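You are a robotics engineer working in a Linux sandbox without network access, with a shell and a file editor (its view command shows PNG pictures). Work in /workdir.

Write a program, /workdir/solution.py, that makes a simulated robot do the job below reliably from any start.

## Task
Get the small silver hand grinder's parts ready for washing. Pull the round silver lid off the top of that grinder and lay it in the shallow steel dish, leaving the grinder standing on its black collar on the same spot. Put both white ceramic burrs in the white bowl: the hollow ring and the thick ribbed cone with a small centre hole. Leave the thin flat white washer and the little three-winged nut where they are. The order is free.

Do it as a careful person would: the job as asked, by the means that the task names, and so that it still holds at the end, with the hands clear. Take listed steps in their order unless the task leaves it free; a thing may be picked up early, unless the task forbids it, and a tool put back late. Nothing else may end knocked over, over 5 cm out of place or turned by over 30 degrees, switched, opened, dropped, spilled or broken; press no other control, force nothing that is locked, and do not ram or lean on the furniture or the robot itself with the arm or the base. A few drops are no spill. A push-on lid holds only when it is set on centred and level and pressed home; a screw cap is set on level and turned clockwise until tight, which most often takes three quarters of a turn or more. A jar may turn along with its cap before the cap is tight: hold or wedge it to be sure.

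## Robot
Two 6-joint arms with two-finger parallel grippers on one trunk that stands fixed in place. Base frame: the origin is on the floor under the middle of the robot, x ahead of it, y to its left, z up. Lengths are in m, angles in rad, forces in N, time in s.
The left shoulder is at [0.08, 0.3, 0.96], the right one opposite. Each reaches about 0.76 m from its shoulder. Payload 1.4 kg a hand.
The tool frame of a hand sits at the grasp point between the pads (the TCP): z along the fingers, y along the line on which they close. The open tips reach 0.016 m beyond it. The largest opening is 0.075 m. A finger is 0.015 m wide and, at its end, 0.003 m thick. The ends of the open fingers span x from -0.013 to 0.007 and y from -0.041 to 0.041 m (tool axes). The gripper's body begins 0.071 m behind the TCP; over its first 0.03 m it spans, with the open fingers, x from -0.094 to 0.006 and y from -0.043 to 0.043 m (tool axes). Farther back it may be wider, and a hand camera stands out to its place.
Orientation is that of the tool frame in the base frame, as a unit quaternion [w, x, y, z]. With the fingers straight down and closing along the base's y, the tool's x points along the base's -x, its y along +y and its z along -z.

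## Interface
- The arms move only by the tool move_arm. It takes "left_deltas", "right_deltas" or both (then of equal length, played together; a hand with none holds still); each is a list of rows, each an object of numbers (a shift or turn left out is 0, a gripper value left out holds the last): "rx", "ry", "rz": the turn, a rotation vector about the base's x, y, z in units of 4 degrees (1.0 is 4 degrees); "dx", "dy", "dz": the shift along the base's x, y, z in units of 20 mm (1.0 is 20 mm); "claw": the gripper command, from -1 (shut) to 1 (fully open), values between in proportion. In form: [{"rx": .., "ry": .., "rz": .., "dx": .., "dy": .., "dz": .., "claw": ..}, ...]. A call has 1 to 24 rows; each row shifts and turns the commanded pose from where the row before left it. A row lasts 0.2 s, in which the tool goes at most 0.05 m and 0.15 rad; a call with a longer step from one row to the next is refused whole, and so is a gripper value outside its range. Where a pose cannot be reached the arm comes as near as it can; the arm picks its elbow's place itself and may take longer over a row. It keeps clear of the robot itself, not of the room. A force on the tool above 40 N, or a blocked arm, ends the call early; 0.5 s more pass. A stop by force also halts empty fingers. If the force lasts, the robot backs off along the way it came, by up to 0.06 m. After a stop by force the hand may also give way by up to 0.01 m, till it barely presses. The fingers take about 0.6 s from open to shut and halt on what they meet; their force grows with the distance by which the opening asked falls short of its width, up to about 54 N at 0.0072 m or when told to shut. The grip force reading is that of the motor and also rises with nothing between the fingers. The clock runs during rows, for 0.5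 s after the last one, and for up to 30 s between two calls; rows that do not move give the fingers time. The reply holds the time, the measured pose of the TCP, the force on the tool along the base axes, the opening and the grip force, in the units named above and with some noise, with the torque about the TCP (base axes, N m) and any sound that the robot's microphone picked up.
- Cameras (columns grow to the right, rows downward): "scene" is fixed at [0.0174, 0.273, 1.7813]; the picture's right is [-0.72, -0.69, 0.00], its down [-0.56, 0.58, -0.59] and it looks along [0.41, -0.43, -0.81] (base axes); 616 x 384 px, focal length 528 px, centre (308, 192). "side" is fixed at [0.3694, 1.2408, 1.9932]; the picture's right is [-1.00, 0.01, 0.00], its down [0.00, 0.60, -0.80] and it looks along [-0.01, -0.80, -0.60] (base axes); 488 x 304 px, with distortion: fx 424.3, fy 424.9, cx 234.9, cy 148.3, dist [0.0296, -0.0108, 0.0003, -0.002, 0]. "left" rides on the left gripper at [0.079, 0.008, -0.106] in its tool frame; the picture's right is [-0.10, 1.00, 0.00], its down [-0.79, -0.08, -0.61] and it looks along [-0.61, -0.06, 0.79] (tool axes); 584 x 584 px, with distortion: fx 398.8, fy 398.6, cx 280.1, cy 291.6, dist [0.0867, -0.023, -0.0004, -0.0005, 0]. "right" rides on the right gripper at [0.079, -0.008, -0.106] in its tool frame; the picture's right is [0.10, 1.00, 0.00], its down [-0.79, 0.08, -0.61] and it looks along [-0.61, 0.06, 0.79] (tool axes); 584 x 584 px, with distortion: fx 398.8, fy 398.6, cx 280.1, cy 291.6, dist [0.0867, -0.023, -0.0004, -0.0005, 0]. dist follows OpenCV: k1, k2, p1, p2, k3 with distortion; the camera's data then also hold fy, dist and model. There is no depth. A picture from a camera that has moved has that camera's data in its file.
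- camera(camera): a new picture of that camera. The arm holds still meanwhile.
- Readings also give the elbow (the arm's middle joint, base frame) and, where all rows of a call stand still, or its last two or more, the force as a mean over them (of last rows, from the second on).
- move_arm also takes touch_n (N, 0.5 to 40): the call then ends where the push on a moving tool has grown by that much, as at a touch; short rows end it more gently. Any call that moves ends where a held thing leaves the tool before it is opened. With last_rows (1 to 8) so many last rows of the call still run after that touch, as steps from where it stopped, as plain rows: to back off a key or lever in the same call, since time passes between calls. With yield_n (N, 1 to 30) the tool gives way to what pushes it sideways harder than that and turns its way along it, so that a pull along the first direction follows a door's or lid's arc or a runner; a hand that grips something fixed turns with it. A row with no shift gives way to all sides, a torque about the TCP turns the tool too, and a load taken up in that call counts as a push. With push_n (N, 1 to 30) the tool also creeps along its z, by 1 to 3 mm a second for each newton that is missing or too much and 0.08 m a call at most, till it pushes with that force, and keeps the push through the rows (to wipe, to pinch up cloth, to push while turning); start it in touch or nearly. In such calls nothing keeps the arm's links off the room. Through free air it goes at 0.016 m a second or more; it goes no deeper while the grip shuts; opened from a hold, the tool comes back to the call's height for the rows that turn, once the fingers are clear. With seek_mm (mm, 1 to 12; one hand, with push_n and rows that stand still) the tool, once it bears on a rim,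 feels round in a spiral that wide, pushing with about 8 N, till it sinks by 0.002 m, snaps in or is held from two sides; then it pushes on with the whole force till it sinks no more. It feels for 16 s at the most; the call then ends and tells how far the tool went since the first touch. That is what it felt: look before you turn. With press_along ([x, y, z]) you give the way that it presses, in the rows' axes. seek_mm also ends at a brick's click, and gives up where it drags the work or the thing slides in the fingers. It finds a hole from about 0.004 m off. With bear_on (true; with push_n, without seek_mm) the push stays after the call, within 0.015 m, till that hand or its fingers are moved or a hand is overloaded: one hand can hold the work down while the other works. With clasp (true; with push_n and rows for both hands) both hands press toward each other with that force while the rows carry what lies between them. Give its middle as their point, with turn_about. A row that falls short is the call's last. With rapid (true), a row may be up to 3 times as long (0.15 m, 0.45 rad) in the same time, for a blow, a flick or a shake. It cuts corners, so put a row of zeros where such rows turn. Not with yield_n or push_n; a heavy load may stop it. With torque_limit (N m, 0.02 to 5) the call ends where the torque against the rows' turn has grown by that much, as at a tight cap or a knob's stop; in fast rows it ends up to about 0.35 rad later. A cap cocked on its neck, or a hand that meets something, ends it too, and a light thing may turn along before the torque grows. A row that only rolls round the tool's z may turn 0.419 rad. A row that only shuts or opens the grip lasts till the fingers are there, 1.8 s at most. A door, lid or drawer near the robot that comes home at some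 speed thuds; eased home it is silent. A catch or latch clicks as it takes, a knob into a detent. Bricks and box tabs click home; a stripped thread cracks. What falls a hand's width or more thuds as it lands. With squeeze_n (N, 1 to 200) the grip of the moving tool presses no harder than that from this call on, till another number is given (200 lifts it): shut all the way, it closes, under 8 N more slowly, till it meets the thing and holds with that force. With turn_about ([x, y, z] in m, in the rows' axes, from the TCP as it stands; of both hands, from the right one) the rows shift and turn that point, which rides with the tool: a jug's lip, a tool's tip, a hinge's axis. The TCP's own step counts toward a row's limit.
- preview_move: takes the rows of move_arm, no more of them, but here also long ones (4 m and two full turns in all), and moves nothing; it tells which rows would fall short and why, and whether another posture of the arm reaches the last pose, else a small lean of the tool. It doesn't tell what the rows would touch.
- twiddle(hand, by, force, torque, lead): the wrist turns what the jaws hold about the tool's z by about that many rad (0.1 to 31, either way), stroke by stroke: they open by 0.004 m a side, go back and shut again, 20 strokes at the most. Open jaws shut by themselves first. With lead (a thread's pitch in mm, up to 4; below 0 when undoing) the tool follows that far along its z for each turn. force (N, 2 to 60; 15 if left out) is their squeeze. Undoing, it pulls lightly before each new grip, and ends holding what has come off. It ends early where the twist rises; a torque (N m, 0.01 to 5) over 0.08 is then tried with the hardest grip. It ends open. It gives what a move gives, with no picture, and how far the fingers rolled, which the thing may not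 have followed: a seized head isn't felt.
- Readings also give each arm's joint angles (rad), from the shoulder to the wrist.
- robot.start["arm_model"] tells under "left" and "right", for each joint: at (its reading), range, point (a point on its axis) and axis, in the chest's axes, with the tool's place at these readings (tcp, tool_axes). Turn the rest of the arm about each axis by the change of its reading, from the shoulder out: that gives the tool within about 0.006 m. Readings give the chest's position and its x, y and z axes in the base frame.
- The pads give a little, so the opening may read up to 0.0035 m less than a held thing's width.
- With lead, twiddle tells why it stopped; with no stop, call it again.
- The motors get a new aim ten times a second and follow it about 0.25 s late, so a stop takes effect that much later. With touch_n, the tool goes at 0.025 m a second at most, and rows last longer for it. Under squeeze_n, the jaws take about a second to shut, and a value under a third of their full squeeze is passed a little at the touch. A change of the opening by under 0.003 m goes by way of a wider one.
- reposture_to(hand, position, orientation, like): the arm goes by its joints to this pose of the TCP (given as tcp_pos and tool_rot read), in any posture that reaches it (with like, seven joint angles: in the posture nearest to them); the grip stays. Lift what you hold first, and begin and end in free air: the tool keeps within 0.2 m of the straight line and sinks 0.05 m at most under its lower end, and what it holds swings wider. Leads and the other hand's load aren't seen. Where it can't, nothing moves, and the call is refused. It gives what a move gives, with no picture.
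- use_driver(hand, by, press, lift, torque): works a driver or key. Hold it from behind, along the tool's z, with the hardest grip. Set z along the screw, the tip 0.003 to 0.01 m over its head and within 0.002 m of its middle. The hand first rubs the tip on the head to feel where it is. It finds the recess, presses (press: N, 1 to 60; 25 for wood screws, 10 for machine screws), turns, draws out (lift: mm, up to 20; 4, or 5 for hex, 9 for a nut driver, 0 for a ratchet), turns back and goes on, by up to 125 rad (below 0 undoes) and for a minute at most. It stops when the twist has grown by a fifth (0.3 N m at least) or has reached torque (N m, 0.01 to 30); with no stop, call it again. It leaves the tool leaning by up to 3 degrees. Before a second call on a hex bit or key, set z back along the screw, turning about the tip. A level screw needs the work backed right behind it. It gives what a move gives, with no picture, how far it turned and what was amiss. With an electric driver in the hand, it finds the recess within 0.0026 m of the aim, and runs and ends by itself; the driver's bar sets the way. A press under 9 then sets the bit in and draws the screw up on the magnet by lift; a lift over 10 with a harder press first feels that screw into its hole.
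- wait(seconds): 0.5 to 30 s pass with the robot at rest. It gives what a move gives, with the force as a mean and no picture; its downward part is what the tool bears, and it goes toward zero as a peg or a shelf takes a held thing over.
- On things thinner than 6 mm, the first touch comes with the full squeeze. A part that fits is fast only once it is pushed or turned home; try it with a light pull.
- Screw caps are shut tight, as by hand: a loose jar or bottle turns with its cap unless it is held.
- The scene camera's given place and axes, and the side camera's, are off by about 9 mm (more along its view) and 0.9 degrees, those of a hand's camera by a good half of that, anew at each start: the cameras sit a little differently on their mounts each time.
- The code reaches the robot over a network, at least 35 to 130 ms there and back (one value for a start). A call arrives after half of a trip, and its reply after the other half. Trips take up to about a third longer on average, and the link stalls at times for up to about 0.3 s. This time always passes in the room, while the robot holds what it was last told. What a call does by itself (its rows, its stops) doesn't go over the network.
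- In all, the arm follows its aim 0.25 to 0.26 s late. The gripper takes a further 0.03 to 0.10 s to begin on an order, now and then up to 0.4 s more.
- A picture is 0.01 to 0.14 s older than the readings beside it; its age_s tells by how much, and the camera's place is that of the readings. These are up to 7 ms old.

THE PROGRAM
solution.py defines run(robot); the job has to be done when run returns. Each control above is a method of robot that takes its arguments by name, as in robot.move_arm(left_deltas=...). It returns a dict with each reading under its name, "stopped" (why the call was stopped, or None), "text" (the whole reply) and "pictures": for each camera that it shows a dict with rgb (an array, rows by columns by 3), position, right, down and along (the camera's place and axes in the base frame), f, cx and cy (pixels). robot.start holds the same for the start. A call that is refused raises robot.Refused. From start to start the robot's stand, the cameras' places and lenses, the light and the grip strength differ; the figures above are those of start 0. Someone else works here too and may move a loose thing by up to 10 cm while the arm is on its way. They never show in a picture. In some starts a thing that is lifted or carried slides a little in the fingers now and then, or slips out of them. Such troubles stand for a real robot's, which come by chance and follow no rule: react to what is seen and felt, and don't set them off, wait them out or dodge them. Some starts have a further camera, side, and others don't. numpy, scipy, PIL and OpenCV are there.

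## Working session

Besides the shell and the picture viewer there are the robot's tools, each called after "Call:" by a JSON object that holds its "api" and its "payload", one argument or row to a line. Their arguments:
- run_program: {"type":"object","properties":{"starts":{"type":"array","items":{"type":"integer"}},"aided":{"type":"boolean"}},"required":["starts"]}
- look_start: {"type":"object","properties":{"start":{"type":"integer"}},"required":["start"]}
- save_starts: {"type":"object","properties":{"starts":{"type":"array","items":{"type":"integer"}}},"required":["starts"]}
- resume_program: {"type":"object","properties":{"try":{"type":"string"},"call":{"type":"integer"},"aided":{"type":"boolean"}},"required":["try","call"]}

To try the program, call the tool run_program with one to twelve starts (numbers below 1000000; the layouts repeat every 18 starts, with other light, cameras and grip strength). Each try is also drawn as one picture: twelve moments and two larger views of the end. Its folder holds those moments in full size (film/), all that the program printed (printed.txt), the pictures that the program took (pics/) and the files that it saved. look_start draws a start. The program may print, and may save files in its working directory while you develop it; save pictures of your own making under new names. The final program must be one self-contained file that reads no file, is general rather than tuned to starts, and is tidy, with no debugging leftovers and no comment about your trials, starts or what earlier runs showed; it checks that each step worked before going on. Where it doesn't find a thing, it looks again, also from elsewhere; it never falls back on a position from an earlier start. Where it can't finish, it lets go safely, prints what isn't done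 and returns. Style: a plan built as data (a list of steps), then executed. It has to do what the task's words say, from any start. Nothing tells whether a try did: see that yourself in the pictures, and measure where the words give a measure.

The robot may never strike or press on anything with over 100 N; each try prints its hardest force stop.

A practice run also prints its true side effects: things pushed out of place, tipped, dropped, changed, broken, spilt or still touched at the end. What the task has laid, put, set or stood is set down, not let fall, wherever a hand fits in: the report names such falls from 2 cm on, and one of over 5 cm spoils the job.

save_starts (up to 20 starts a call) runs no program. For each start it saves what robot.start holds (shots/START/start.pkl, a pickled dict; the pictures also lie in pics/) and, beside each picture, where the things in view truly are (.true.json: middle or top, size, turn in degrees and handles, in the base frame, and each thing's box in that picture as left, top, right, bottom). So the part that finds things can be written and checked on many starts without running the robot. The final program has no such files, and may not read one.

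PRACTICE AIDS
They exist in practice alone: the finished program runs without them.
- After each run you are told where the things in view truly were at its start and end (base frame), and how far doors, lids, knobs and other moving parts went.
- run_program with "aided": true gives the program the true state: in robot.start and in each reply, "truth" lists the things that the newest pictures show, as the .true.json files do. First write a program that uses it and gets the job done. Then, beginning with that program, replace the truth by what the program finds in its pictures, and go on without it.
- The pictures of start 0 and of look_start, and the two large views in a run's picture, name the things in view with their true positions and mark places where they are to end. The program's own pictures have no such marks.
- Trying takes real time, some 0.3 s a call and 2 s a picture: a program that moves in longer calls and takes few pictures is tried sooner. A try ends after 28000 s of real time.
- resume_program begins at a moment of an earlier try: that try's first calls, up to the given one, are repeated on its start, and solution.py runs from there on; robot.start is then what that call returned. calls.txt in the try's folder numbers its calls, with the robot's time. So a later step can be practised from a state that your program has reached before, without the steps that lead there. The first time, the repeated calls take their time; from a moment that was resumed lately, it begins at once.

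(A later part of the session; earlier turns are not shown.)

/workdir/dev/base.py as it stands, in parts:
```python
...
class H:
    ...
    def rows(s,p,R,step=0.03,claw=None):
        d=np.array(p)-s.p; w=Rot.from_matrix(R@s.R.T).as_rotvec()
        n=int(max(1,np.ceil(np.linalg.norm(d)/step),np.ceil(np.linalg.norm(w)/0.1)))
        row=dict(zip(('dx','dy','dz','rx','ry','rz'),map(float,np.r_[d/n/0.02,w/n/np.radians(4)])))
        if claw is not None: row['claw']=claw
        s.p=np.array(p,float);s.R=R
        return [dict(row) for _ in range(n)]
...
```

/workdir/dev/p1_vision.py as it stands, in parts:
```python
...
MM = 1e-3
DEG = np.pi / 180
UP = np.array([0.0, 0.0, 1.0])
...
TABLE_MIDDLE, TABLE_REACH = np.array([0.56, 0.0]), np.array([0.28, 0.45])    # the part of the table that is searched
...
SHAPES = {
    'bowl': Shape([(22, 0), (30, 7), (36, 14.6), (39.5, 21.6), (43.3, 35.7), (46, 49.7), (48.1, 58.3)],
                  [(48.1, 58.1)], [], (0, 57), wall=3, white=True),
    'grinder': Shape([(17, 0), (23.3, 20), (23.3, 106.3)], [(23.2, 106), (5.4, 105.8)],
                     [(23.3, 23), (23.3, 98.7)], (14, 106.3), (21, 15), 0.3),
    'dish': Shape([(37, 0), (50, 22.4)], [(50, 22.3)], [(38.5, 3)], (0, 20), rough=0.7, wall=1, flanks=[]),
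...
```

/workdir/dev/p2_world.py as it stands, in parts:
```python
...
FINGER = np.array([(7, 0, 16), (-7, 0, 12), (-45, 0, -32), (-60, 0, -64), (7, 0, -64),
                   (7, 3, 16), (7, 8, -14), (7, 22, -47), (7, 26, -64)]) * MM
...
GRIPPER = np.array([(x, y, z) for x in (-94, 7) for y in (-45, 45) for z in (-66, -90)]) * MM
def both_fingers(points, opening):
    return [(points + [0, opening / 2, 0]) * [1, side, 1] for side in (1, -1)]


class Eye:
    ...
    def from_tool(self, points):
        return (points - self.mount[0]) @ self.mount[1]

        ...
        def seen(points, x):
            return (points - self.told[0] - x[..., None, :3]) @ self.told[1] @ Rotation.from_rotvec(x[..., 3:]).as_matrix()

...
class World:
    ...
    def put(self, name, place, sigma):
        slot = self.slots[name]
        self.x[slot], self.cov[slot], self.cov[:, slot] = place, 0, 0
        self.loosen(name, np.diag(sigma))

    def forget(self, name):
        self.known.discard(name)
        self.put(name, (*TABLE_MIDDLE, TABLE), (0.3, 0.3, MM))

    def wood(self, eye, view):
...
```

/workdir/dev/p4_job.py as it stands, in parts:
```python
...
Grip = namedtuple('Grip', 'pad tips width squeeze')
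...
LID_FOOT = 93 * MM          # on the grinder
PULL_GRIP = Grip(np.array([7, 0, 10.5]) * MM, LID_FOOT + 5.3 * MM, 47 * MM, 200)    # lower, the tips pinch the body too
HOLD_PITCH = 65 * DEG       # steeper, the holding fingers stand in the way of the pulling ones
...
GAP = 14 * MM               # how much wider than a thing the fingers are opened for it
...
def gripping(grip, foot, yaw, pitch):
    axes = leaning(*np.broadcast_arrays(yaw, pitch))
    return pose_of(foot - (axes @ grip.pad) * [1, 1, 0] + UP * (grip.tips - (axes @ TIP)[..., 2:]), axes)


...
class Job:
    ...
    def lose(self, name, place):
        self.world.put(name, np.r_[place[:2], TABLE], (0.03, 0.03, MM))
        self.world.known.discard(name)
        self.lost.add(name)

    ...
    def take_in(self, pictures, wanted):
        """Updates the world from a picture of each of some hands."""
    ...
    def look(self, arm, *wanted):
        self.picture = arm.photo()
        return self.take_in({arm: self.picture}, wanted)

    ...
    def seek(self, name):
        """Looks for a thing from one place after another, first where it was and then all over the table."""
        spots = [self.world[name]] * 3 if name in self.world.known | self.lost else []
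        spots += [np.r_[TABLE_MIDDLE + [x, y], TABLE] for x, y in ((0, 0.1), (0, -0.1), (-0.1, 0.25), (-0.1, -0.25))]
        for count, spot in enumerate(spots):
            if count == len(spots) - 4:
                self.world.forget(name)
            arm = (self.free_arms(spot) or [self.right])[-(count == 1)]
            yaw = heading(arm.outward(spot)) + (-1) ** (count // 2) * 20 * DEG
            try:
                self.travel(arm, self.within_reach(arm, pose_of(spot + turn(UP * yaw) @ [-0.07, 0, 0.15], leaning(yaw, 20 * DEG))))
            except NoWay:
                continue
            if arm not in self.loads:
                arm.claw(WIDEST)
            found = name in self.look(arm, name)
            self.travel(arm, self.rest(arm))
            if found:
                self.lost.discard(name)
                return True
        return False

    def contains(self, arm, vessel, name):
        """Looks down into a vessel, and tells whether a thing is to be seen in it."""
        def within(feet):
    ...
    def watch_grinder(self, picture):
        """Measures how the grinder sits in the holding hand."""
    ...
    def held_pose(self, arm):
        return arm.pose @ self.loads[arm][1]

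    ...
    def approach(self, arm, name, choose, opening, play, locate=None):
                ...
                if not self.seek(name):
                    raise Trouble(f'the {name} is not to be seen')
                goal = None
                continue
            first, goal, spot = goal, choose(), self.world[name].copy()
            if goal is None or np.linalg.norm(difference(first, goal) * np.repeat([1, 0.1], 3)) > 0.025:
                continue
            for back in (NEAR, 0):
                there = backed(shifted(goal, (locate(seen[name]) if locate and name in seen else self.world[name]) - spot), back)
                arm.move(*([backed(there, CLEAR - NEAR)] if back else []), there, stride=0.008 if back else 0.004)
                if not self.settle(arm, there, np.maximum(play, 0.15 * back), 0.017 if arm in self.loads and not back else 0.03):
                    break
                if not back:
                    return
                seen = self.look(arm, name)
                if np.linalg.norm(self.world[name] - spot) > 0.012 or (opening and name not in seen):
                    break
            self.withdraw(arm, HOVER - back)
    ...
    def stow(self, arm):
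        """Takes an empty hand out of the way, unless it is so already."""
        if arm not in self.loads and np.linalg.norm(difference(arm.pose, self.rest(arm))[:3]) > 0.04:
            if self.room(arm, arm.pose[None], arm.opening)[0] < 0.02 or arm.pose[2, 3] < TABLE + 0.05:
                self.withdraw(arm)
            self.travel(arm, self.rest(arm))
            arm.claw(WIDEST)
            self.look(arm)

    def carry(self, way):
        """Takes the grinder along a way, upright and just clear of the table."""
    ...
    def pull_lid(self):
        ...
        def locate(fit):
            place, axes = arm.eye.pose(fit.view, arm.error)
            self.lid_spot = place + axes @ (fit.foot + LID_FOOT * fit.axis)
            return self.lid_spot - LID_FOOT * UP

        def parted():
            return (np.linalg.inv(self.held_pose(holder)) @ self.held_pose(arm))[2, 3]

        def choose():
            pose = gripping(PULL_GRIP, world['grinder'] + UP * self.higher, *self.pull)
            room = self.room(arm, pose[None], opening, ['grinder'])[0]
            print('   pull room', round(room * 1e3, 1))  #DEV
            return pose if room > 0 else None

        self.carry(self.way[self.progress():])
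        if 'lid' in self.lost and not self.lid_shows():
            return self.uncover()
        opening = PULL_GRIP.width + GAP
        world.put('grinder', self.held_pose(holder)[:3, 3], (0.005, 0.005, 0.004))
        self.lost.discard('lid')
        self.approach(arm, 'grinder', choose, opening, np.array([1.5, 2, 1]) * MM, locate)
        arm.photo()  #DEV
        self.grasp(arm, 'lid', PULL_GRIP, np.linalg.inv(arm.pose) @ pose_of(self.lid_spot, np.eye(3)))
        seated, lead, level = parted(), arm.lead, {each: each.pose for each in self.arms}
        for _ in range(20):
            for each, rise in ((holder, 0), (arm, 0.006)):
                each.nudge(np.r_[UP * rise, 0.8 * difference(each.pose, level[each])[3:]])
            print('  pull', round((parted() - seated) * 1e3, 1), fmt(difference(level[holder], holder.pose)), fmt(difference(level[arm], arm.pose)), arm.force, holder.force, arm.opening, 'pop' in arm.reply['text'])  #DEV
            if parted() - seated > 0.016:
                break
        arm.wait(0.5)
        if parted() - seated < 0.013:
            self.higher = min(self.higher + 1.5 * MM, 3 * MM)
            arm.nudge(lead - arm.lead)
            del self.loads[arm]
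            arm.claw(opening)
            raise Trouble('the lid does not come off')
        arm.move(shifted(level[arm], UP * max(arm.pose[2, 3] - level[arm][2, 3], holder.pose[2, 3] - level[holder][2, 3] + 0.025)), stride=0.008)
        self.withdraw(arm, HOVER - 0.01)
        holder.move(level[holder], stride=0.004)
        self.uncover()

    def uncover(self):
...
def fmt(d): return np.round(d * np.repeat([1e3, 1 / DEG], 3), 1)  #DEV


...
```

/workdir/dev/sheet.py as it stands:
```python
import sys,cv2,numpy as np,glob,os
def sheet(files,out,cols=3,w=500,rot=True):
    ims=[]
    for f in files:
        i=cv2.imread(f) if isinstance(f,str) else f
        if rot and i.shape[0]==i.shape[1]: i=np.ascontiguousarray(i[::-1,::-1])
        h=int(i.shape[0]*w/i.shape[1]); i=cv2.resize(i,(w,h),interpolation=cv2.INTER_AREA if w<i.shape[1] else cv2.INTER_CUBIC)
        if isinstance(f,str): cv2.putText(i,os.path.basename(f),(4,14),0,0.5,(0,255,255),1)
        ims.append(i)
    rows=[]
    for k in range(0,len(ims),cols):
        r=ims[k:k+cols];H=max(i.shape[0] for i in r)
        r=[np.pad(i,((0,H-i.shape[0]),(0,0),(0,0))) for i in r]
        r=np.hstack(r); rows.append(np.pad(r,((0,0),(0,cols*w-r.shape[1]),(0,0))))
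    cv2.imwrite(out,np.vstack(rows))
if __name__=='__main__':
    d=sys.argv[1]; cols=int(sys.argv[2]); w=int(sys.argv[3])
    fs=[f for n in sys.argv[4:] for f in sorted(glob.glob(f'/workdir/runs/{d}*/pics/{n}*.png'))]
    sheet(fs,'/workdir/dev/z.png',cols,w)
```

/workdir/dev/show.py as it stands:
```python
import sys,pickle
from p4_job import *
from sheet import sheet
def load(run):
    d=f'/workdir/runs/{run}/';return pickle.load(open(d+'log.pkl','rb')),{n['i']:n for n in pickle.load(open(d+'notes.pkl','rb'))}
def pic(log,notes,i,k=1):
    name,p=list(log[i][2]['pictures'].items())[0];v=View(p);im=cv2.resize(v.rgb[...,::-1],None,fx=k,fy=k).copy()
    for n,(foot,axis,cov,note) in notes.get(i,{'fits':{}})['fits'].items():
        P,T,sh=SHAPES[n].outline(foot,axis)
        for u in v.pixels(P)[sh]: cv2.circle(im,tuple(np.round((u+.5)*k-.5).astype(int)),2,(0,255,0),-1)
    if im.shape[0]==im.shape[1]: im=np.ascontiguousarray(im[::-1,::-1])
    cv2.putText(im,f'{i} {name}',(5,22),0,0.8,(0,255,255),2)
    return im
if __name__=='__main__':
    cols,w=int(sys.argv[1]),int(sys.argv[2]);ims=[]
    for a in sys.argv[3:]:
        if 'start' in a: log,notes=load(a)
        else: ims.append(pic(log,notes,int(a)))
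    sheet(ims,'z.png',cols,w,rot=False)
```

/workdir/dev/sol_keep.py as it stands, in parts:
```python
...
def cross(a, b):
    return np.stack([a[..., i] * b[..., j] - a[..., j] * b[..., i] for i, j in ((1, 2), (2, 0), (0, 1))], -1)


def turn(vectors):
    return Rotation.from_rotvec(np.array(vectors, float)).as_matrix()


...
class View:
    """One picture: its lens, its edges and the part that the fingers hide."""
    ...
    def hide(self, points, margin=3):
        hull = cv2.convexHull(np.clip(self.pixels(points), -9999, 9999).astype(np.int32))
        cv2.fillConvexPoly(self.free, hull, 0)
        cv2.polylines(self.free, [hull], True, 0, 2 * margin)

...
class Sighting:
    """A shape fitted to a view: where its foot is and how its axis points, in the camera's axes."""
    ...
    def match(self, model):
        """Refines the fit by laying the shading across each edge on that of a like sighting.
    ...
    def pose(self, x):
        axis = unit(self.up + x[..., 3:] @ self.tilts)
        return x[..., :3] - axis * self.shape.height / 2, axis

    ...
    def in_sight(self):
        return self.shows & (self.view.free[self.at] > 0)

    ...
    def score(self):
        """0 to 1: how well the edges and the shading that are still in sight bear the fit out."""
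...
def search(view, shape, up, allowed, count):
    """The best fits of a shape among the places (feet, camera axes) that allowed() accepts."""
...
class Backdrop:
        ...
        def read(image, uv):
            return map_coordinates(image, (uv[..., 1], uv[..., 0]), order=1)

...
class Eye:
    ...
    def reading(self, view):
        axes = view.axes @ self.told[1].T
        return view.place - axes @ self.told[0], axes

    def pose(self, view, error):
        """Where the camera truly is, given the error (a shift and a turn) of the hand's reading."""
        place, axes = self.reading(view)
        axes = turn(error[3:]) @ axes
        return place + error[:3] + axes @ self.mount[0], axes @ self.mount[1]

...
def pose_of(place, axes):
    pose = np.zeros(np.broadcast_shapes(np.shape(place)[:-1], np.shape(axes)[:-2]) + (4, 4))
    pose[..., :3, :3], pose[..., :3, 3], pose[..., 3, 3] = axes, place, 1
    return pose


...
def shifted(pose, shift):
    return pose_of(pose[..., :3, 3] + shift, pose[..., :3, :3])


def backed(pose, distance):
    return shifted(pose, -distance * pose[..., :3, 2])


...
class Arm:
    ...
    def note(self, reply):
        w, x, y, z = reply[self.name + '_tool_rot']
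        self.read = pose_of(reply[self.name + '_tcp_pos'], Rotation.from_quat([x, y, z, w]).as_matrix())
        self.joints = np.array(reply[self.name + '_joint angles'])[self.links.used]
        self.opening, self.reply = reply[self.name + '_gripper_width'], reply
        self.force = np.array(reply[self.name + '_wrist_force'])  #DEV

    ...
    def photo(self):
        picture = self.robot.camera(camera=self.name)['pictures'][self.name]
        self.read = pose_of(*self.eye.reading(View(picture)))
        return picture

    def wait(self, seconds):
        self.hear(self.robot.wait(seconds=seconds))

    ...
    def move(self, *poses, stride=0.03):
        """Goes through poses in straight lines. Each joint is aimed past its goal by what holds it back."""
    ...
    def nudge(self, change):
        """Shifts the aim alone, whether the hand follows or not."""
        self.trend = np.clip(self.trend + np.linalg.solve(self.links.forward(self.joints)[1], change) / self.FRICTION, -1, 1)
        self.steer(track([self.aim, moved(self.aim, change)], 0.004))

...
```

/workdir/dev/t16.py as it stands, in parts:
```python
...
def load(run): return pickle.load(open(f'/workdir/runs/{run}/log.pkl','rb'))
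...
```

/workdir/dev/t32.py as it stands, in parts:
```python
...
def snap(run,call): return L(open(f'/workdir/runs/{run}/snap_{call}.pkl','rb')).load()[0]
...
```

```bash
cd /workdir/dev; cat > t37.py <<'E'
import re,glob,sys,numpy as np
for d in sorted(sum([glob.glob('/workdir/runs/'+p+'*') for p in sys.argv[1:]],[])):
    out=[];prev=''
    for l in open(d+'/trace.txt'):
        if 'STEP stand' in l: break
        if 'STEP bring' in l: out.append('|')
        m=re.search(r'held .* foot \[(.*?)\] tilt \[(.*?)\] \(\[(.*?)\], (\d+)\)',l)
        if m:
            t=np.hypot(*map(float,m[2].split()));z=float(m[3].split(',')[2])-0.961;f=float(m[1].split()[2])
            out.append('%.0f/%s(%+.0f)'%(t,m[4],z*1e3-f))
    print(d[14:],' '.join(out))
E
python3 t37.py 026 028; grep "look l\|held" /workdir/runs/028_start29/trace.txt | awk '$1>90 && $1<190' | cut -c1-150 | head -30
```

```text
026_start18 4/4(+2) 1/4(-4) 1/4(-4) 3/5(-4) 3/5(-5) 2/5(-4) | 0/3(-4) 2/1(-3)
026_start19 1/1(-1) 1/1(-0) 1/1(+1) 0/0(+1) 1/1(+6) 1/2(+7) 1/2(+8) 2/4(+7) | 1/2(+8) 2/2(+3) 1/0(+5) 1/1(+2) 2/1(+1) 0/1(+0)
026_start20 1/1(-1) 1/1(-1) 0/0(-2) 1/2(-3) 1/2(-3) 1/1(-4) 1/1(-4) 1/1(-3) 1/1(-3) | 0/1(-3) 1/2(-2) 2/4(+0) 1/3(+1) 1/2(+0) 1/1(+1)
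026_start21 1/2(-1) 4/0(-16) 4/0(-16) 4/1(-17) | 1/4(-19) 0/4(-15)
026_start22 2/2(-1) 1/1(-1) 0/1(-0) 1/1(-2) 1/1(-2) 1/1(+1) 1/1(+1) 0/1(+0) | 0/1(-0) 1/1(+1) 1/1(+1) 1/1(+1) 0/1(+0) 1/1(-0)
026_start23 1/1(-1) 1/1(-1) 1/1(-1) 0/0(-1) 0/0(-2) 1/1(-2) 1/1(-2) 0/1(-4) 0/1(-4) 1/1(-2) | 1/0(-3) 1/0(-3) 1/0(-4) 1/1(-4) 0/1(-4) 1/1(-2)
026_start24 1/2(-1) 0/2(+2) 0/2(+2) 1/2(+2) | 1/2(+2) 1/1(+1)
026_start25 2/2(-1) 1/1(-1) 0/1(-1) 0/1(-2) 0/1(-3) 0/1(-2) 0/1(-2) 1/1(-2) | 0/0(-1) 3/1(+11) 3/3(+1) 1/1(+2) 1/1(+2) 0/0(+1)
028_start26 1/2(-1) 0/1(-3) 0/0(-4) 1/1(-3) 1/1(-6) 0/1(-6) | 1/1(-4) 1/0(-3) 1/1(-1) 0/0(-0) 0/0(-0) 1/1(-1)
028_start27 1/1(-1) 1/2(-2) 2/3(+0) 1/3(+3) 1/4(+10) 1/4(+7) | 0/3(+14) 1/1(+4) 1/0(-1) 1/1(-2) 0/1(-1) 1/2(-2)
028_start28 0/1(-2) 1/1(-1) 1/0(-1) 0/0(+3) 2/1(+1) 0/0(-0) | 1/0(-0) 1/2(+5) 3/2(-2) 2/4(+9) 1/2(+9) 1/3(+8)
028_start29 1/1(-1) 1/1(-1) 1/1(-1) 1/1(+0) 0/1(+0) 2/0(+3) | 0/2(+2) 1/3(+0) 2/4(+5) 0/2(+16) 1/1(+20) 1/2(+13)
028_start30 1/0(-0) 1/1(-0) 1/1(-1) 1/1(+1) 2/2(+3) 0/5(+5) 3/4(+5) | 0/7(+6) 1/5(+7) 2/3(+5) 0/2(+4) 0/2(+5) 1/1(+1)
028_start31 1/1(-2) 1/1(-2) 0/0(+1) 1/1(-2) 1/1(-1) 1/1(-2) | 1/1(-3) 1/1(-2) 0/0(-1) 1/0(+1) 1/1(+1) 1/1(+1)
028_start32 1/1(-1) 0/1(-2) 1/2(-1) 1/2(-2) 1/2(-3) 1/2(-2) | 1/0(-3) 1/2(+1) 2/2(-1) 2/1(-1) 0/1(+1) 0/0(+1)
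028_start33 1/1(-1) 1/1(-1) 0/0(-2) 2/1(-0) 0/1(+8) 1/2(+4) | 0/3(+2) 1/1(-0) 1/1(-2) 1/0(+3) 0/1(+0) 0/0(-0)
028_start34 1/1(-0) 1/1(-0) 2/2(-0) 0/0(-2) 1/1(-1) 2/3(-2) | 1/1(-2) 1/1(-1) 1/1(-1) 1/0(-2) 2/1(-1) 1/1(-1)
028_start35 1/1(-2) 1/1(-1) 1/1(-1) 1/1(-2) 2/1(-1) 1/2(-2) | 1/1(-1) 2/1(+0) 1/1(+3) 4/1(+5) 1/3(+11) 0/4(+13)
028_start36 0/2(+2) 0/3(-2) | 2/3(-4) 1/2(+15)
028_start37 1/1(-1) 1/1(-1) 0/1(-1) 0/1(-0) 1/2(+0) 0/0(+1) | 0/1(+1) 1/1(+2) 2/2(-0) 1/1(+1) 1/0(+2) 1/1(+10)
100 look l 10.5 6.8 -22.6 3.4 4.1 -0.5 | wash 0.89/2 (-9 -1) t63
100    held 0.93 1 in hand [-0.1  0.6 -0.1  0.1 -0.  -0.2] foot [-3.2  0.7  7.6] tilt [ 0.89 -0.02] ([0.63, -0.069, 0.968], 1)
103 look l 10.3 11.6 -23.8 4.1 4.2 -0.3 | dish 0.83/3 (1 -1) wash 0.72/1 (-20 4) t64
103    held 0.84 1 in hand [-0.2  0.6  0.   0.1 -0.1 -0.2] foot [-51.2 -24.6   7.7] tilt [-0.07 -0.65] ([0.582, -0.099, 0.968], 1)
105 look l 9.8 14.3 -22.9 4.1 4.1 0.2 | wash 0.71/1 (-37 8) dish 0.81/11 (2 -1) t65
105    held 0.88 1 in hand [-0.2  0.6 -0.   0.1 -0.1 -0.2] foot [-100.7  -25.7   13.1] tilt [-0.28 -0.48] ([0.534, -0.103, 0.973], 1)
108 look l 10.3 7.7 -24.4 3.4 4.3 -0.4 | cup 0.98/2 (2 -2) dish 0.51/8 (1 -2) t66
108    held 0.90 1 in hand [-0.2  0.6  0.1  0.1 -0.2 -0.2] foot [-150.7  -35.9    9.7] tilt [-0.07  0.88] ([0.479, -0.109, 0.971], 1)
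112 look l 6.5 8.2 -18.9 3.1 3.7 -0.3 | dish 0.80/8 (1 -2) t67
112    held 0.86 1 in hand [-0.2  0.6  0.1  0.1 -0.1 -0.3] foot [-164.8  -28.5   15. ] tilt [-0.31  0.22] ([0.467, -0.102, 0.976], 1)
117 look l 6.8 6.4 -18.5 1.4 4.1 -0.6 | cup 0.80/1 (2 -1) dish 0.46/4 (1 -2) t67
117    held 0.86 1 in hand [-0.3  0.6  0.2  0.1 -0.3 -0.3] foot [-170.6  -12.2    7.6] tilt [0.61 1.71] ([0.458, -0.084, 0.972], 0)
161 look l 7.1 7.2 -18.2 1.7 3.9 0.3 | cup 0.79/2 (3 0) dish 0.42/5 (1 0) t75
161    held 0.83 1 in hand [-0.2  0.7  0.   0.1 -0.2 -0.3] foot [-170.5  -10.     9.3] tilt [-0.09 -0.14] ([0.459, -0.082, 0.972], 2)
164 look l 8.3 6.4 -22.1 0.5 3.4 0.0 | dish 0.63/3 (1 0) t76
164    held 0.81 1 in hand [-0.   0.6 -0.1  0.1  0.  -0.2] foot [-160.3  -31.     4.7] tilt [-0.47  0.75] ([0.471, -0.101, 0.966], 3)
168 look l 10.2 7.4 -27.2 2.5 3.1 0.8 | cup 0.95/4 (2 0) dish 0.59/23 (1 -0) t77
168    held 0.83 1 in hand [ 0.2  0.7 -0.3  0.   0.1 -0. ] foot [-129.5  -27.     6. ] tilt [-0.38 -2.19] ([0.503, -0.1, 0.972], 4)
171 look l 5.3 10.3 -38.0 2.9 3.5 0.9 | dish 0.90/10 (1 -0) t78
171    held 0.83 1 in hand [ 0.1  0.7 -0.2  0.   0.1 -0.1] foot [-84.3 -27.3  -0.7] tilt [ 0.37 -0.18] ([0.553, -0.102, 0.976], 2)
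178 look l 1.7 12.2 -43.9 3.4 2.7 0.7 | dish 0.66/14 (1 -0) wash 0.46/11 (-21 -5) t78
178    held 0.81 1 in hand [ 0.   0.7 -0.1  0.   0.1 -0.1] foot [-33.5 -26.6   2.3] tilt [-0.96 -0.62] ([0.605, -0.105, 0.983], 1)
182 look l 3.2 11.8 -36.4 4.1 1.6 0.9 | wash 0.81/14 (-41 4) t79
182    held 0.86 1 in hand [ 0.1  0.7 -0.2  0.1  0.2 -0.1] foot [ 2.   1.1 19.4] tilt [-0.83 -0.68] ([0.639, -0.075, 0.993], 2)
183    held 0.86 1 in hand [ 0.1  0.7 -0.2  0.1  0.1 -0.1] foot [ 6.5 -4.8 33.9] tilt [ 1.78 -0.31] ([0.639, -0.075, 0.993], 2)
188    held 0.85 1 in hand [ 0.1  0.7 -0.2  0.1  0.1 -0.1] foot [2.3 3.3 0.1] tilt [ 0.06 -0.26] ([0.633, -0.067, 0.961], 0)
```

```bash
cd /workdir/dev; cat > t38.py <<'E'
import re,glob,copy
from t32 import *
from multiprocessing import Pool
import p4_job
class Quiet:
    def looked(s,*a): pass
    def true(s,*a): pass
p4_job.LOG=Quiet();p4_job.print=lambda *a,**k:None
def carries(d):
    out=[];cur=None
    for l in open(d+'/trace.txt'):
        if 'STEP' in l:
            cur=[int(l.split()[0]),[]] if ('pull the lid' in l or 'bring the' in l) else None
            if cur: out.append(cur)
        if cur and re.match(r'\s*\d+\s+held ',l): cur[1].append(int(l.split()[0]))
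    return [c for c in out if c[1]]
def one(d):
    run=d[14:];log=pickle.load(open(d+'/log.pkl','rb'));C=carries(d);res={}
    notes={n['i']:n for n in pickle.load(open(d+'/notes.pkl','rb'))}
    for variant in VARIANTS:
        job=snap(run,C[0][0]);arm=job.left;rows=[];W=job.world
        cand=W.candidates
        def candidates(eye,view,name,wanted):
            place=eye.pose(view,W[eye.name])[0];rise=(place-W[name])[2]-W.shapes[name].height;away=np.linalg.norm((place-W[name])[:2])
            if variant=='frozen': return []
            if 'D' in variant and name=='dish' and rise/away<0.25: return []
            if 'W' in variant and name=='washer': return []
            o=cand(eye,view,name,wanted)
            if 'S' in variant: o=[(f,s) for f,s in o if f.score()>0.72]
            return o
        W.candidates=candidates
        if 'Q' in variant:
            loosen=W.loosen;W.loosen=lambda n,w:loosen(n,w*(0.4 if n=='left' else 1))
        for c in C:
            for i in c[1]:
                if i not in notes: continue
                arm.note([r[2] for r in log[:i] if 'left_tool_rot' in r[2]][-1]);pic=log[i][2]['pictures']['left'];arm.read=pose_of(*arm.eye.reading(View(pic)))
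                job.take_in({arm:pic},());job.watch_grinder(pic)
                p=job.held_pose(arm);t=[t for t in log[i][2]['truth'] if t['name'].endswith('coffee grinder')]
                if not t: continue
                t=t[0];rows.append(((t['centre'][2]-0.961-(p[2,3]-job.home[2,3]))*1e3,t['tilt']-np.hypot(*p[:2,2])/DEG))
        res[variant]=np.array(rows)
    return run,res
VARIANTS=sys.argv[1].split(',')
if __name__=='__main__':
    ds=sorted(sum([glob.glob('/workdir/runs/'+p+'*') for p in sys.argv[2:]],[]))
    with Pool(2) as pool: R=pool.map(one,ds)
    for run,res in R: print(run,'  '.join('%s z %+3.0f %+3.0f t %.1f'%(v,r[:,0].min(),r[:,0].max(),np.abs(r[:,1]).max()) for v,r in res.items()))
    for v in VARIANTS:
        a=np.vstack([res[v] for _,res in R]);print(v,'rms z %.1f tilt %.2f'%tuple(np.sqrt((a*a).mean(0))))
E
time python3 t38.py now,frozen,D,DW,Q,SQ 026 028
```

```text
Still running in the background as job /tmp/bash_jobs.1000/37bd57957103 (pid 8586).
```

```bash
cat /tmp/bash_jobs.1000/37bd57957103/stdout /tmp/bash_jobs.1000/37bd57957103/stderr
```

```text
026_start18 now z  -5  +2 t 3.3  frozen z  -3  +1 t 3.5  D z  -2  +4 t 3.6  DW z  -2  +4 t 3.6  Q z  -3  +2 t 3.7  SQ z  -3  +2 t 3.7
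026_start19 now z  -1  +8 t 1.5  frozen z  -3  +3 t 1.8  D z  -3  +4 t 1.8  DW z  -3  +4 t 1.3  Q z  -2  +6 t 1.6  SQ z  -2  +5 t 1.8
026_start20 now z  -4 +18 t 2.9  frozen z  -2  +2 t 1.7  D z -18 +13 t 3.4  DW z -19  +8 t 3.6  Q z  -2 +11 t 2.8  SQ z  -4  +4 t 2.8
026_start21 now z -19  -1 t 3.9  frozen z  -3  +0 t 0.9  D z  -1  +2 t 1.1  DW z  -1  +2 t 1.1  Q z  -3  +1 t 0.9  SQ z  -3  -0 t 0.8
026_start22 now z  -2  +5 t 2.1  frozen z  -2  +1 t 1.2  D z  -4  -1 t 0.9  DW z  -9  -1 t 0.9  Q z  -4  -0 t 0.8  SQ z  -4  -0 t 0.8
026_start23 now z  -5  -1 t 0.7  frozen z  -1  +1 t 1.3  D z -23  -0 t 6.2  DW z -22  +0 t 4.7  Q z  -4  -1 t 0.7  SQ z  -4  +1 t 0.7
026_start24 now z  -2  +2 t 1.8  frozen z  -2  +0 t 1.5  D z -14  -8 t 3.2  DW z -14  -8 t 3.2  Q z  -2  +1 t 1.6  SQ z  -2  +1 t 1.7
026_start25 now z  -3 +11 t 1.9  frozen z  -3  +0 t 1.0  D z -10  +3 t 3.4  DW z -17  -2 t 7.1  Q z  -5  +0 t 1.0  SQ z  -6  -1 t 1.0
028_start26 now z  -6  +2 t 3.4  frozen z  -2  +0 t 1.2  D z  -4  -1 t 1.0  DW z  -3  -1 t 1.0  Q z  -3  -1 t 0.8  SQ z  -3  -1 t 0.8
028_start27 now z  -3 +14 t 3.1  frozen z  -4  -1 t 2.1  D z -23  +1 t 5.0  DW z -25  +1 t 4.3  Q z  -2  +8 t 2.7  SQ z  -1  +9 t 3.5
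028_start28 now z  -5  +9 t 1.8  frozen z  -2  +2 t 1.0  D z -11  -2 t 2.7  DW z -19  -2 t 2.7  Q z  -3  +1 t 1.5  SQ z  -2  +0 t 0.7
028_start29 now z  -1  +3 t 2.0  frozen z  -4  +6 t 1.4  D z -11  +5 t 2.1  DW z -23  -3 t 4.0  Q z  -4  +1 t 1.8  SQ z  -5  +2 t 1.9
028_start30 now z  -3 +10 t 5.0  frozen z  -4  +0 t 3.7  D z -15  -0 t 6.3  DW z -18  -1 t 5.8  Q z  -2  +8 t 2.0  SQ z  -2  +3 t 2.0
028_start31 now z  -3  +1 t 0.6  frozen z  -4  -0 t 1.1  D z  -4  +6 t 3.5  DW z -17  +2 t 3.6  Q z  -4  -0 t 0.8  SQ z  -6  -2 t 0.8
028_start32 now z  -3  +2 t 1.2  frozen z  -3  -0 t 2.8  D z  -4  +7 t 3.9  DW z  -4  +8 t 3.6  Q z  -6  +1 t 1.4  SQ z  -6  -1 t 1.4
028_start33 now z  -3  +8 t 2.8  frozen z  -2  -0 t 1.2  D z  -3  +0 t 1.7  DW z  -3  +1 t 1.5  Q z  -2  +1 t 1.5  SQ z  -3  -1 t 1.3
028_start34 now z  -3  +0 t 2.5  frozen z  -3  +2 t 0.9  D z  -4  +8 t 2.7  DW z  -3  +8 t 2.4  Q z  -2  +0 t 0.9  SQ z  -4  +1 t 0.9
028_start35 now z  -2 +13 t 3.2  frozen z  -3  +3 t 1.0  D z  -2 +10 t 2.6  DW z  -3 +10 t 3.2  Q z  -2  +0 t 0.7  SQ z  -2  -0 t 0.8
028_start36 now z  -2  +2 t 2.7  frozen z  -5  -1 t 2.3  D z  -2  +4 t 2.7  DW z  -2  +4 t 2.7  Q z  -4  +0 t 2.7  SQ z  -4  +0 t 2.7
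028_start37 now z  -1 +10 t 1.1  frozen z  -4  +2 t 1.3  D z  -4  +7 t 2.3  DW z  -4  +6 t 2.8  Q z  -1  +2 t 0.9  SQ z  -1  +2 t 0.9
now rms z 4.0 tilt 1.22
frozen rms z 2.0 tilt 1.03
D rms z 6.5 tilt 2.01
DW rms z 9.0 tilt 2.14
Q rms z 2.8 tilt 0.91
SQ rms z 2.3 tilt 0.94

real	13m36.456s
user	26m24.243s
sys	0m9.932s
```

```bash
cd /workdir/dev; python3 - <<'E'
s=open('p4_job.py').read()
def rep(old,new):
    global s
    assert s.count(old)==1,old
    s=s.replace(old,new)
rep("PULL_GRIP = Grip(np.array([7, 0, 10.5]) * MM, LID_FOOT + 5.3 * MM, 47 * MM, 200)","PULL_GRIP = Grip(np.array([7, 0, 12]) * MM, LID_FOOT + 7.5 * MM, 47 * MM, 200)")
rep("""            self.look(arm)
            self.watch_grinder(self.picture)
""","""            self.watch_grinder(arm.photo())
""")
rep("""                there = backed(shifted(goal, (locate(seen[name]) if locate and name in seen else self.world[name]) - spot), back)
""","""                there = backed(locate(seen[name]) if locate and name in seen else shifted(goal, self.world[name] - spot), back)
""")
rep("""            self.lid_spot = place + axes @ (fit.foot + LID_FOOT * fit.axis)
            return self.lid_spot - LID_FOOT * UP
""","""            self.seat = pose_of(place + axes @ (fit.foot + LID_FOOT * fit.axis), turn(cross(UP, axes @ fit.axis)))
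            return self.seat @ shifted(grip, -LID_FOOT * UP)
""")
rep("""            pose = gripping(PULL_GRIP, world['grinder'] + UP * self.higher, *self.pull)
            room = self.room(arm, pose[None], opening, ['grinder'])[0]
            print('   pull room', round(room * 1e3, 1))  #DEV
            return pose if room > 0 else None
""","""            room = self.room(arm, shifted(grip, self.held_pose(holder)[None, :3, 3]), opening, ['grinder'])[0]
            print('   pull room', round(room * 1e3, 1))  #DEV
            return shifted(grip, world['grinder']) if room > 0 else None
""")
rep("""        opening = PULL_GRIP.width + GAP
""","""        grip, opening = gripping(PULL_GRIP, UP * self.higher, *self.pull), PULL_GRIP.width + GAP
""")
rep("np.linalg.inv(arm.pose) @ pose_of(self.lid_spot, np.eye(3)))","np.linalg.inv(arm.pose) @ self.seat)")
rep("""                break
        arm.wait(0.5)
        if parted() - seated < 0.013:
            self.higher = min(self.higher + 1.5 * MM, 3 * MM)
            arm.nudge(lead - arm.lead)
            del self.loads[arm]
""","""                break
        else:
            arm.nudge(lead - arm.lead)
        arm.wait(1)
        if parted() - seated < 0.013:
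            self.higher = min(self.higher + MM, 2 * MM)
            arm.move(level[arm], stride=0.004)
            del self.loads[arm]
""")
rep("""                self.lost.discard(name)
                return True
        return False
""","""                self.lost.discard(name)
                return True
        if name in self.lost:
            self.lose(name, spots[0])
        return False
""")
open('p4_job.py','w').write(s)
s=open('p2_world.py').read()
rep("""        self.known.discard(name)
        self.put(name, (*TABLE_MIDDLE""","""        self.known.discard(name)
        self.fallen.discard(name)
        self.put(name, (*TABLE_MIDDLE""")
open('p2_world.py','w').write(s)
E
python3 show.py 3 520 028_start36 65 69 75; cat > t39.py <<'E'
from t32 import *
import p4_job
class Quiet:
    def looked(s,*a): pass
    def true(s,*a): pass
p4_job.LOG=Quiet()
from show import load
run='028_start36';log,notes=load(run)
job=snap(run,79);arm=job.left;W=job.world
for i in (65,69,75,81):
    n=notes[i];v=View(log[i][2]['pictures']['left']);arm.opening=n['opening']
    for part in both_fingers(FINGER,arm.opening)+[GRIPPER]: v.hide(arm.eye.from_tool(part))
    place,axes=arm.eye.pose(v,n['error']);foot=(n['things']['bowl']-place)@axes
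    for d in ((0,0,0),(5,0,0),(-5,0,0),(0,0,5),(0,0,-5),(0,0,-10),(0,0,10)):
        f=Sighting(v,SHAPES['bowl'],foot+np.array(d)*MM@axes,axes[2]);P=SHAPES['bowl'].part
        print(i,d,'%.2f'%f.score(),np.round((f.foot-foot)@axes.T*1e3),np.round(f.x[3:]/DEG,1),'parts',np.round(f.hits*f.in_sight()@P/(f.in_sight()@P+1e-6),2),(f.in_sight()@P).astype(int),'light',v.light[f.spots],'dim %.0f'%v.dim)
E
python3 t39.py
```

```text
65 (0, 0, 0) 0.83 [ 1. -0.  1.] [ 0.3 -0.5] parts [0.98 0.61 0.85] [22  6  6] light [75.65053] dim 49
65 (5, 0, 0) 0.87 [ 1. -0.  1.] [ 0.3 -0.5] parts [0.98 0.75 0.86] [22  6  6] light [75.65053] dim 49
65 (-5, 0, 0) 0.73 [-0.  1. -0.] [1.4 1.4] parts [0.74 0.86 0.65] [22  6  6] light [86.57905] dim 49
65 (0, 0, 5) 0.69 [-1.  2.  2.] [1.6 2.3] parts [0.67 0.66 0.81] [22  6  6] light [75.29622] dim 49
65 (0, 0, -5) 0.74 [ 0.  1. -1.] [1.5 1.5] parts [0.74 0.86 0.67] [22  6  6] light [86.57905] dim 49
65 (0, 0, -10) 0.44 [ 4. -4. -8.] [-0.8 -1.2] parts [0.29 0.81 0.5 ] [22  6  6] light [68.39234] dim 49
65 (0, 0, 10) 0.69 [-1.  1.  2.] [0.6 1.8] parts [0.64 0.69 0.86] [21  6  6] light [75.29925] dim 49
69 (0, 0, 0) 0.20 [-1.  4.  2.] [0.1 2.3] parts [0.28 0.08 0.18] [23  6  6] light [149.46729] dim 45
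69 (5, 0, 0) 0.23 [1. 1. 0.] [0.2 2. ] parts [0.25 0.17 0.22] [22  6  6] light [153.24263] dim 45
69 (-5, 0, 0) 0.23 [-7.  6. -1.] [4.4 3.1] parts [0.24 0.13 0.31] [23  6  6] light [67.410736] dim 45
69 (0, 0, 5) 0.23 [-5.  3. 11.] [1.6 0.7] parts [0.36 0.21 0.06] [21  6  6] light [120.56125] dim 45
69 (0, 0, -5) 0.27 [-7.  6. -2.] [-0.   3.9] parts [0.34 0.28 0.13] [23  6  6] light [68.46477] dim 45
69 (0, 0, -10) 0.23 [ -1.  -0. -10.] [-1.3 -1.2] parts [0.28 0.1  0.3 ] [24  6  6] light [56.683975] dim 45
69 (0, 0, 10) 0.23 [-6.  2. 13.] [-1.2  1. ] parts [0.32 0.17 0.12] [19  6  6] light [107.62081] dim 45
75 (0, 0, 0) 0.57 [ 1. -1. -2.] [ 0.2 -0.1] parts [0.99 0.   0.  ] [19  0  0] light [129.79588] dim 52
75 (5, 0, 0) 0.54 [ 2. -2. -4.] [-0.8  1.3] parts [0.92 0.   0.  ] [20  0  0] light [125.91367] dim 52
75 (-5, 0, 0) 0.57 [ 1. -1. -2.] [ 0.2 -0.1] parts [0.99 0.   0.  ] [19  0  0] light [129.79588] dim 52
75 (0, 0, 5) 0.57 [ 1. -1. -2.] [ 0.3 -0.1] parts [0.99 0.   0.  ] [19  0  0] light [129.79588] dim 52
75 (0, 0, -5) 0.57 [ 1. -1. -2.] [ 0.3 -0.3] parts [0.99 0.   0.  ] [19  0  0] light [129.79588] dim 52
75 (0, 0, -10) 0.57 [ 1. -1. -2.] [ 0.2 -0.3] parts [0.99 0.   0.  ] [19  0  0] light [129.79588] dim 52
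75 (0, 0, 10) 0.39 [ 7. -1.  1.] [ 2.9 -5.6] parts [0.47 0.   0.  ] [20  0  0] light [125.84421] dim 52
81 (0, 0, 0) 0.65 [-0.  0.  0.] [0.2 0.1] parts [0.99 0.35 0.4 ] [28  5  5] light [122.92532] dim 49
81 (5, 0, 0) 0.48 [-0.  0.  0.] [0.2 2.7] parts [0.74 0.13 0.45] [28  5  5] light [98.56143] dim 49
81 (-5, 0, 0) 0.64 [-0.  0.  0.] [0.3 0.2] parts [0.98 0.38 0.35] [28  5  5] light [122.92532] dim 49
81 (0, 0, 5) 0.48 [-5.  4.  4.] [2.6 4.4] parts [0.46 0.51 0.51] [28  5  5] light [75.13999] dim 49
81 (0, 0, -5) 0.65 [-0.  0. -0.] [0.2 0.1] parts [0.99 0.35 0.39] [28  5  5] light [122.92532] dim 49
81 (0, 0, -10) 0.62 [-0.  0.  0.] [-0.2 -1.7] parts [0.65 0.6  0.59] [28  4  4] light [116.50675] dim 49
81 (0, 0, 10) 0.62 [ 1. -1. -1.] [1.1 1.8] parts [0.85 0.4  0.43] [28  5  5] light [75.13999] dim 49
```

View /workdir/dev/z.png

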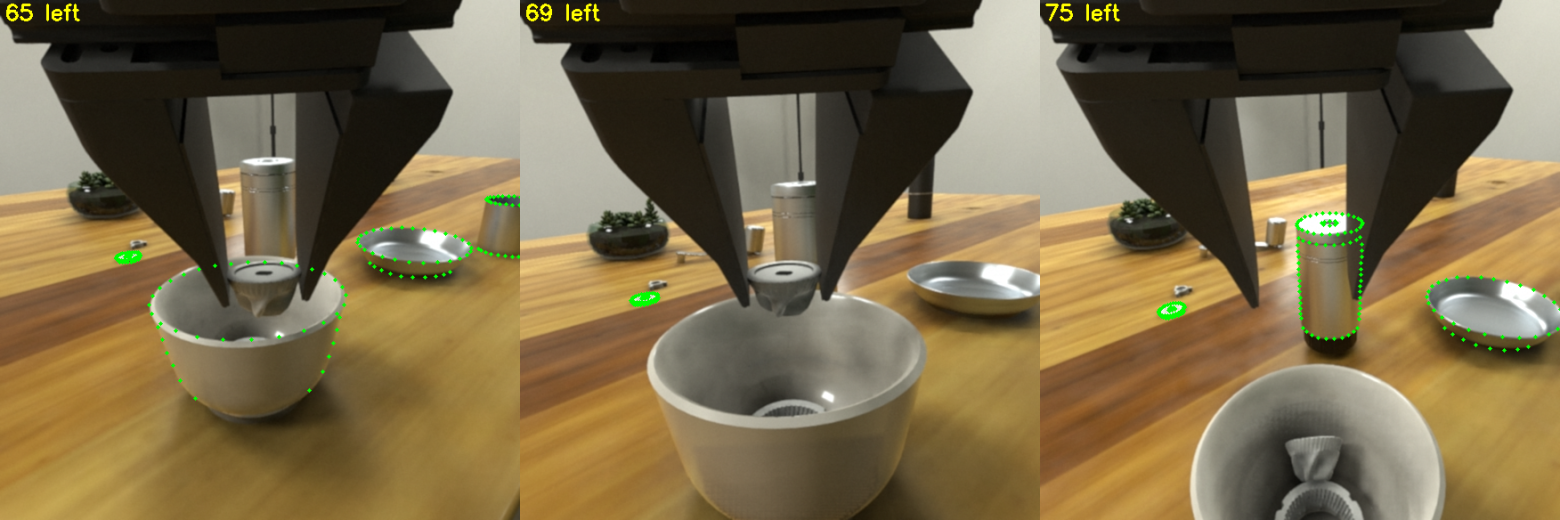

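```bash
cd /workdir/dev; cat > t39.py <<'E'
from t32 import *
from show import load
run='028_start36';log,notes=load(run)
job=snap(run,79);arm=job.left;W=job.world
for i in (44,55,65,69,75,81):
    n=notes[i];v=View(log[i][2]['pictures']['left']);arm.opening=n['opening']
    for part in both_fingers(FINGER,arm.opening)+[GRIPPER]: v.hide(arm.eye.from_tool(part))
    place,axes=arm.eye.pose(v,n['error']);print(i,'read',np.round(arm.eye.reading(v)[0],4),'tcp',log[i][2].get('left_tcp_pos'),'age',log[i][2]['pictures']['left'].get('age_s'),'err',fmt(n['error']),log[i-1][0],log[i-1][2]['left_joint angles'])
    for name in ('bowl','dish'):
        foot=(n['things'][name]-place)@axes
        for f in search(v,SHAPES[name],axes[2],lambda F:np.linalg.norm(F-foot,axis=1)<0.06,4)[:1]:
            print('    ',name,'%.2f'%f.score(),np.round((f.foot-foot)@axes.T*1e3),np.round(cross(UP,axes@f.axis)/DEG,1))
E
python3 t39.py; awk '$1>=60 && $1<=75' /workdir/runs/028_start36/trace.txt | grep "move l"
```

```text
44 read [0.4346 0.0412 1.0114] tcp None age 0.041 err [-4.7 -6.1  4.2 -3.7 -3.6  0.5] move_arm [0.611, 0.609, 0.0, 0.899, 1.274, 1.583, -0.017]
     bowl 0.55 [ 0.  1. -0.] [ 2.4  1.  -0. ]
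     dish 0.80 [-0.  0. -0.] [-0.4  0.7  0. ]
55 read [0.538  0.0772 0.9355] tcp None age 0.026 err [-6.2  0.   6.3 -2.4 -4.6  0.2] move_arm [0.354, 0.864, 0.0, 0.799, 1.114, 1.129, -0.747]
     bowl 0.42 [1. 7. 1.] [-0.2  0.4  0. ]
     dish 0.64 [-14.  33.  21.] [ 5.8  1.7 -0. ]
65 read [0.4034 0.0599 1.0018] tcp None age 0.051 err [-14.4  -0.8  -9.7  -1.3  -1.6  -0.2] move_arm [0.604, 0.281, 0.0, 1.449, 0.922, 1.548, -0.016]
     bowl 0.73 [ 0.  1. -1.] [ 1.9  0.9 -0. ]
     dish 0.76 [-1.  2.  1.] [-0.1 -0.3  0. ]
69 read [0.4364 0.0434 0.9737] tcp None age 0.021 err [-13.3  -1.8  -7.1  -1.5  -2.4  -0.2] move_arm [0.599, 0.358, 0.0, 1.478, 0.744, 1.564, -0.012]
     bowl 0.78 [-10.   9. -17.] [ 2.   1.9 -0. ]
     dish 0.67 [ -6.   4. -27.] [ 1.   1.7 -0. ]
75 read [0.4436 0.0379 1.0241] tcp None age 0.041 err [-2.7 -7.9  5.4 -3.7 -4.1  0.1] move_arm [0.6, 0.628, 0.0, 0.822, 1.29, 1.569, -0.012]
     bowl 0.40 [ 20. -19. -24.] [ 9.1 -4.3  0. ]
     dish 0.77 [ 1. -1. -2.] [-0.4  0.7  0. ]
81 read [0.4325 0.0414 1.0022] tcp None age 0.034 err [-5.1 -6.3  4.2 -3.4 -3.8  0.7] move_arm [0.6, 0.623, 0.0, 0.908, 1.279, 1.543, -0.017]
     bowl 0.44 [ 9. -6. -7.] [-1.7  0.   0. ]
     dish 0.83 [  6. -25. -12.] [-1.6 -0.5  0. ]
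 62    move l -2.1 -1.0 -4.1 0.2 0.7 -0.1 F [-0.2  0.4 -1.3] w 0.0269
 63    move l 2.0 0.9 3.5 0.2 -0.4 0.3 F [ 0.1 -0.5 -2.3] w 0.0269
 64    move l -3.7 1.8 -6.4 0.4 0.5 -0.4 F [-1.8  1.6 -4.9] w 0.0265
 66    move l 1.2 -3.1 9.9 -0.6 -0.5 0.2 F [ 0.7 -0.6  2. ] w 0.0269
 70    move l -2.4 1.0 -1.5 0.5 0.5 0.2 F [-4.5  2.4 -1.5] w 0.0269
 73    move l 0.4 0.2 0.2 0.2 0.3 -0.1 F [-0.2 -0.6 -2.2] w 0.0347
 74    move l 0.1 -1.0 7.3 -0.3 -0.9 0.1 F [ 4.3 -2.2  5.3] w 0.0347
```

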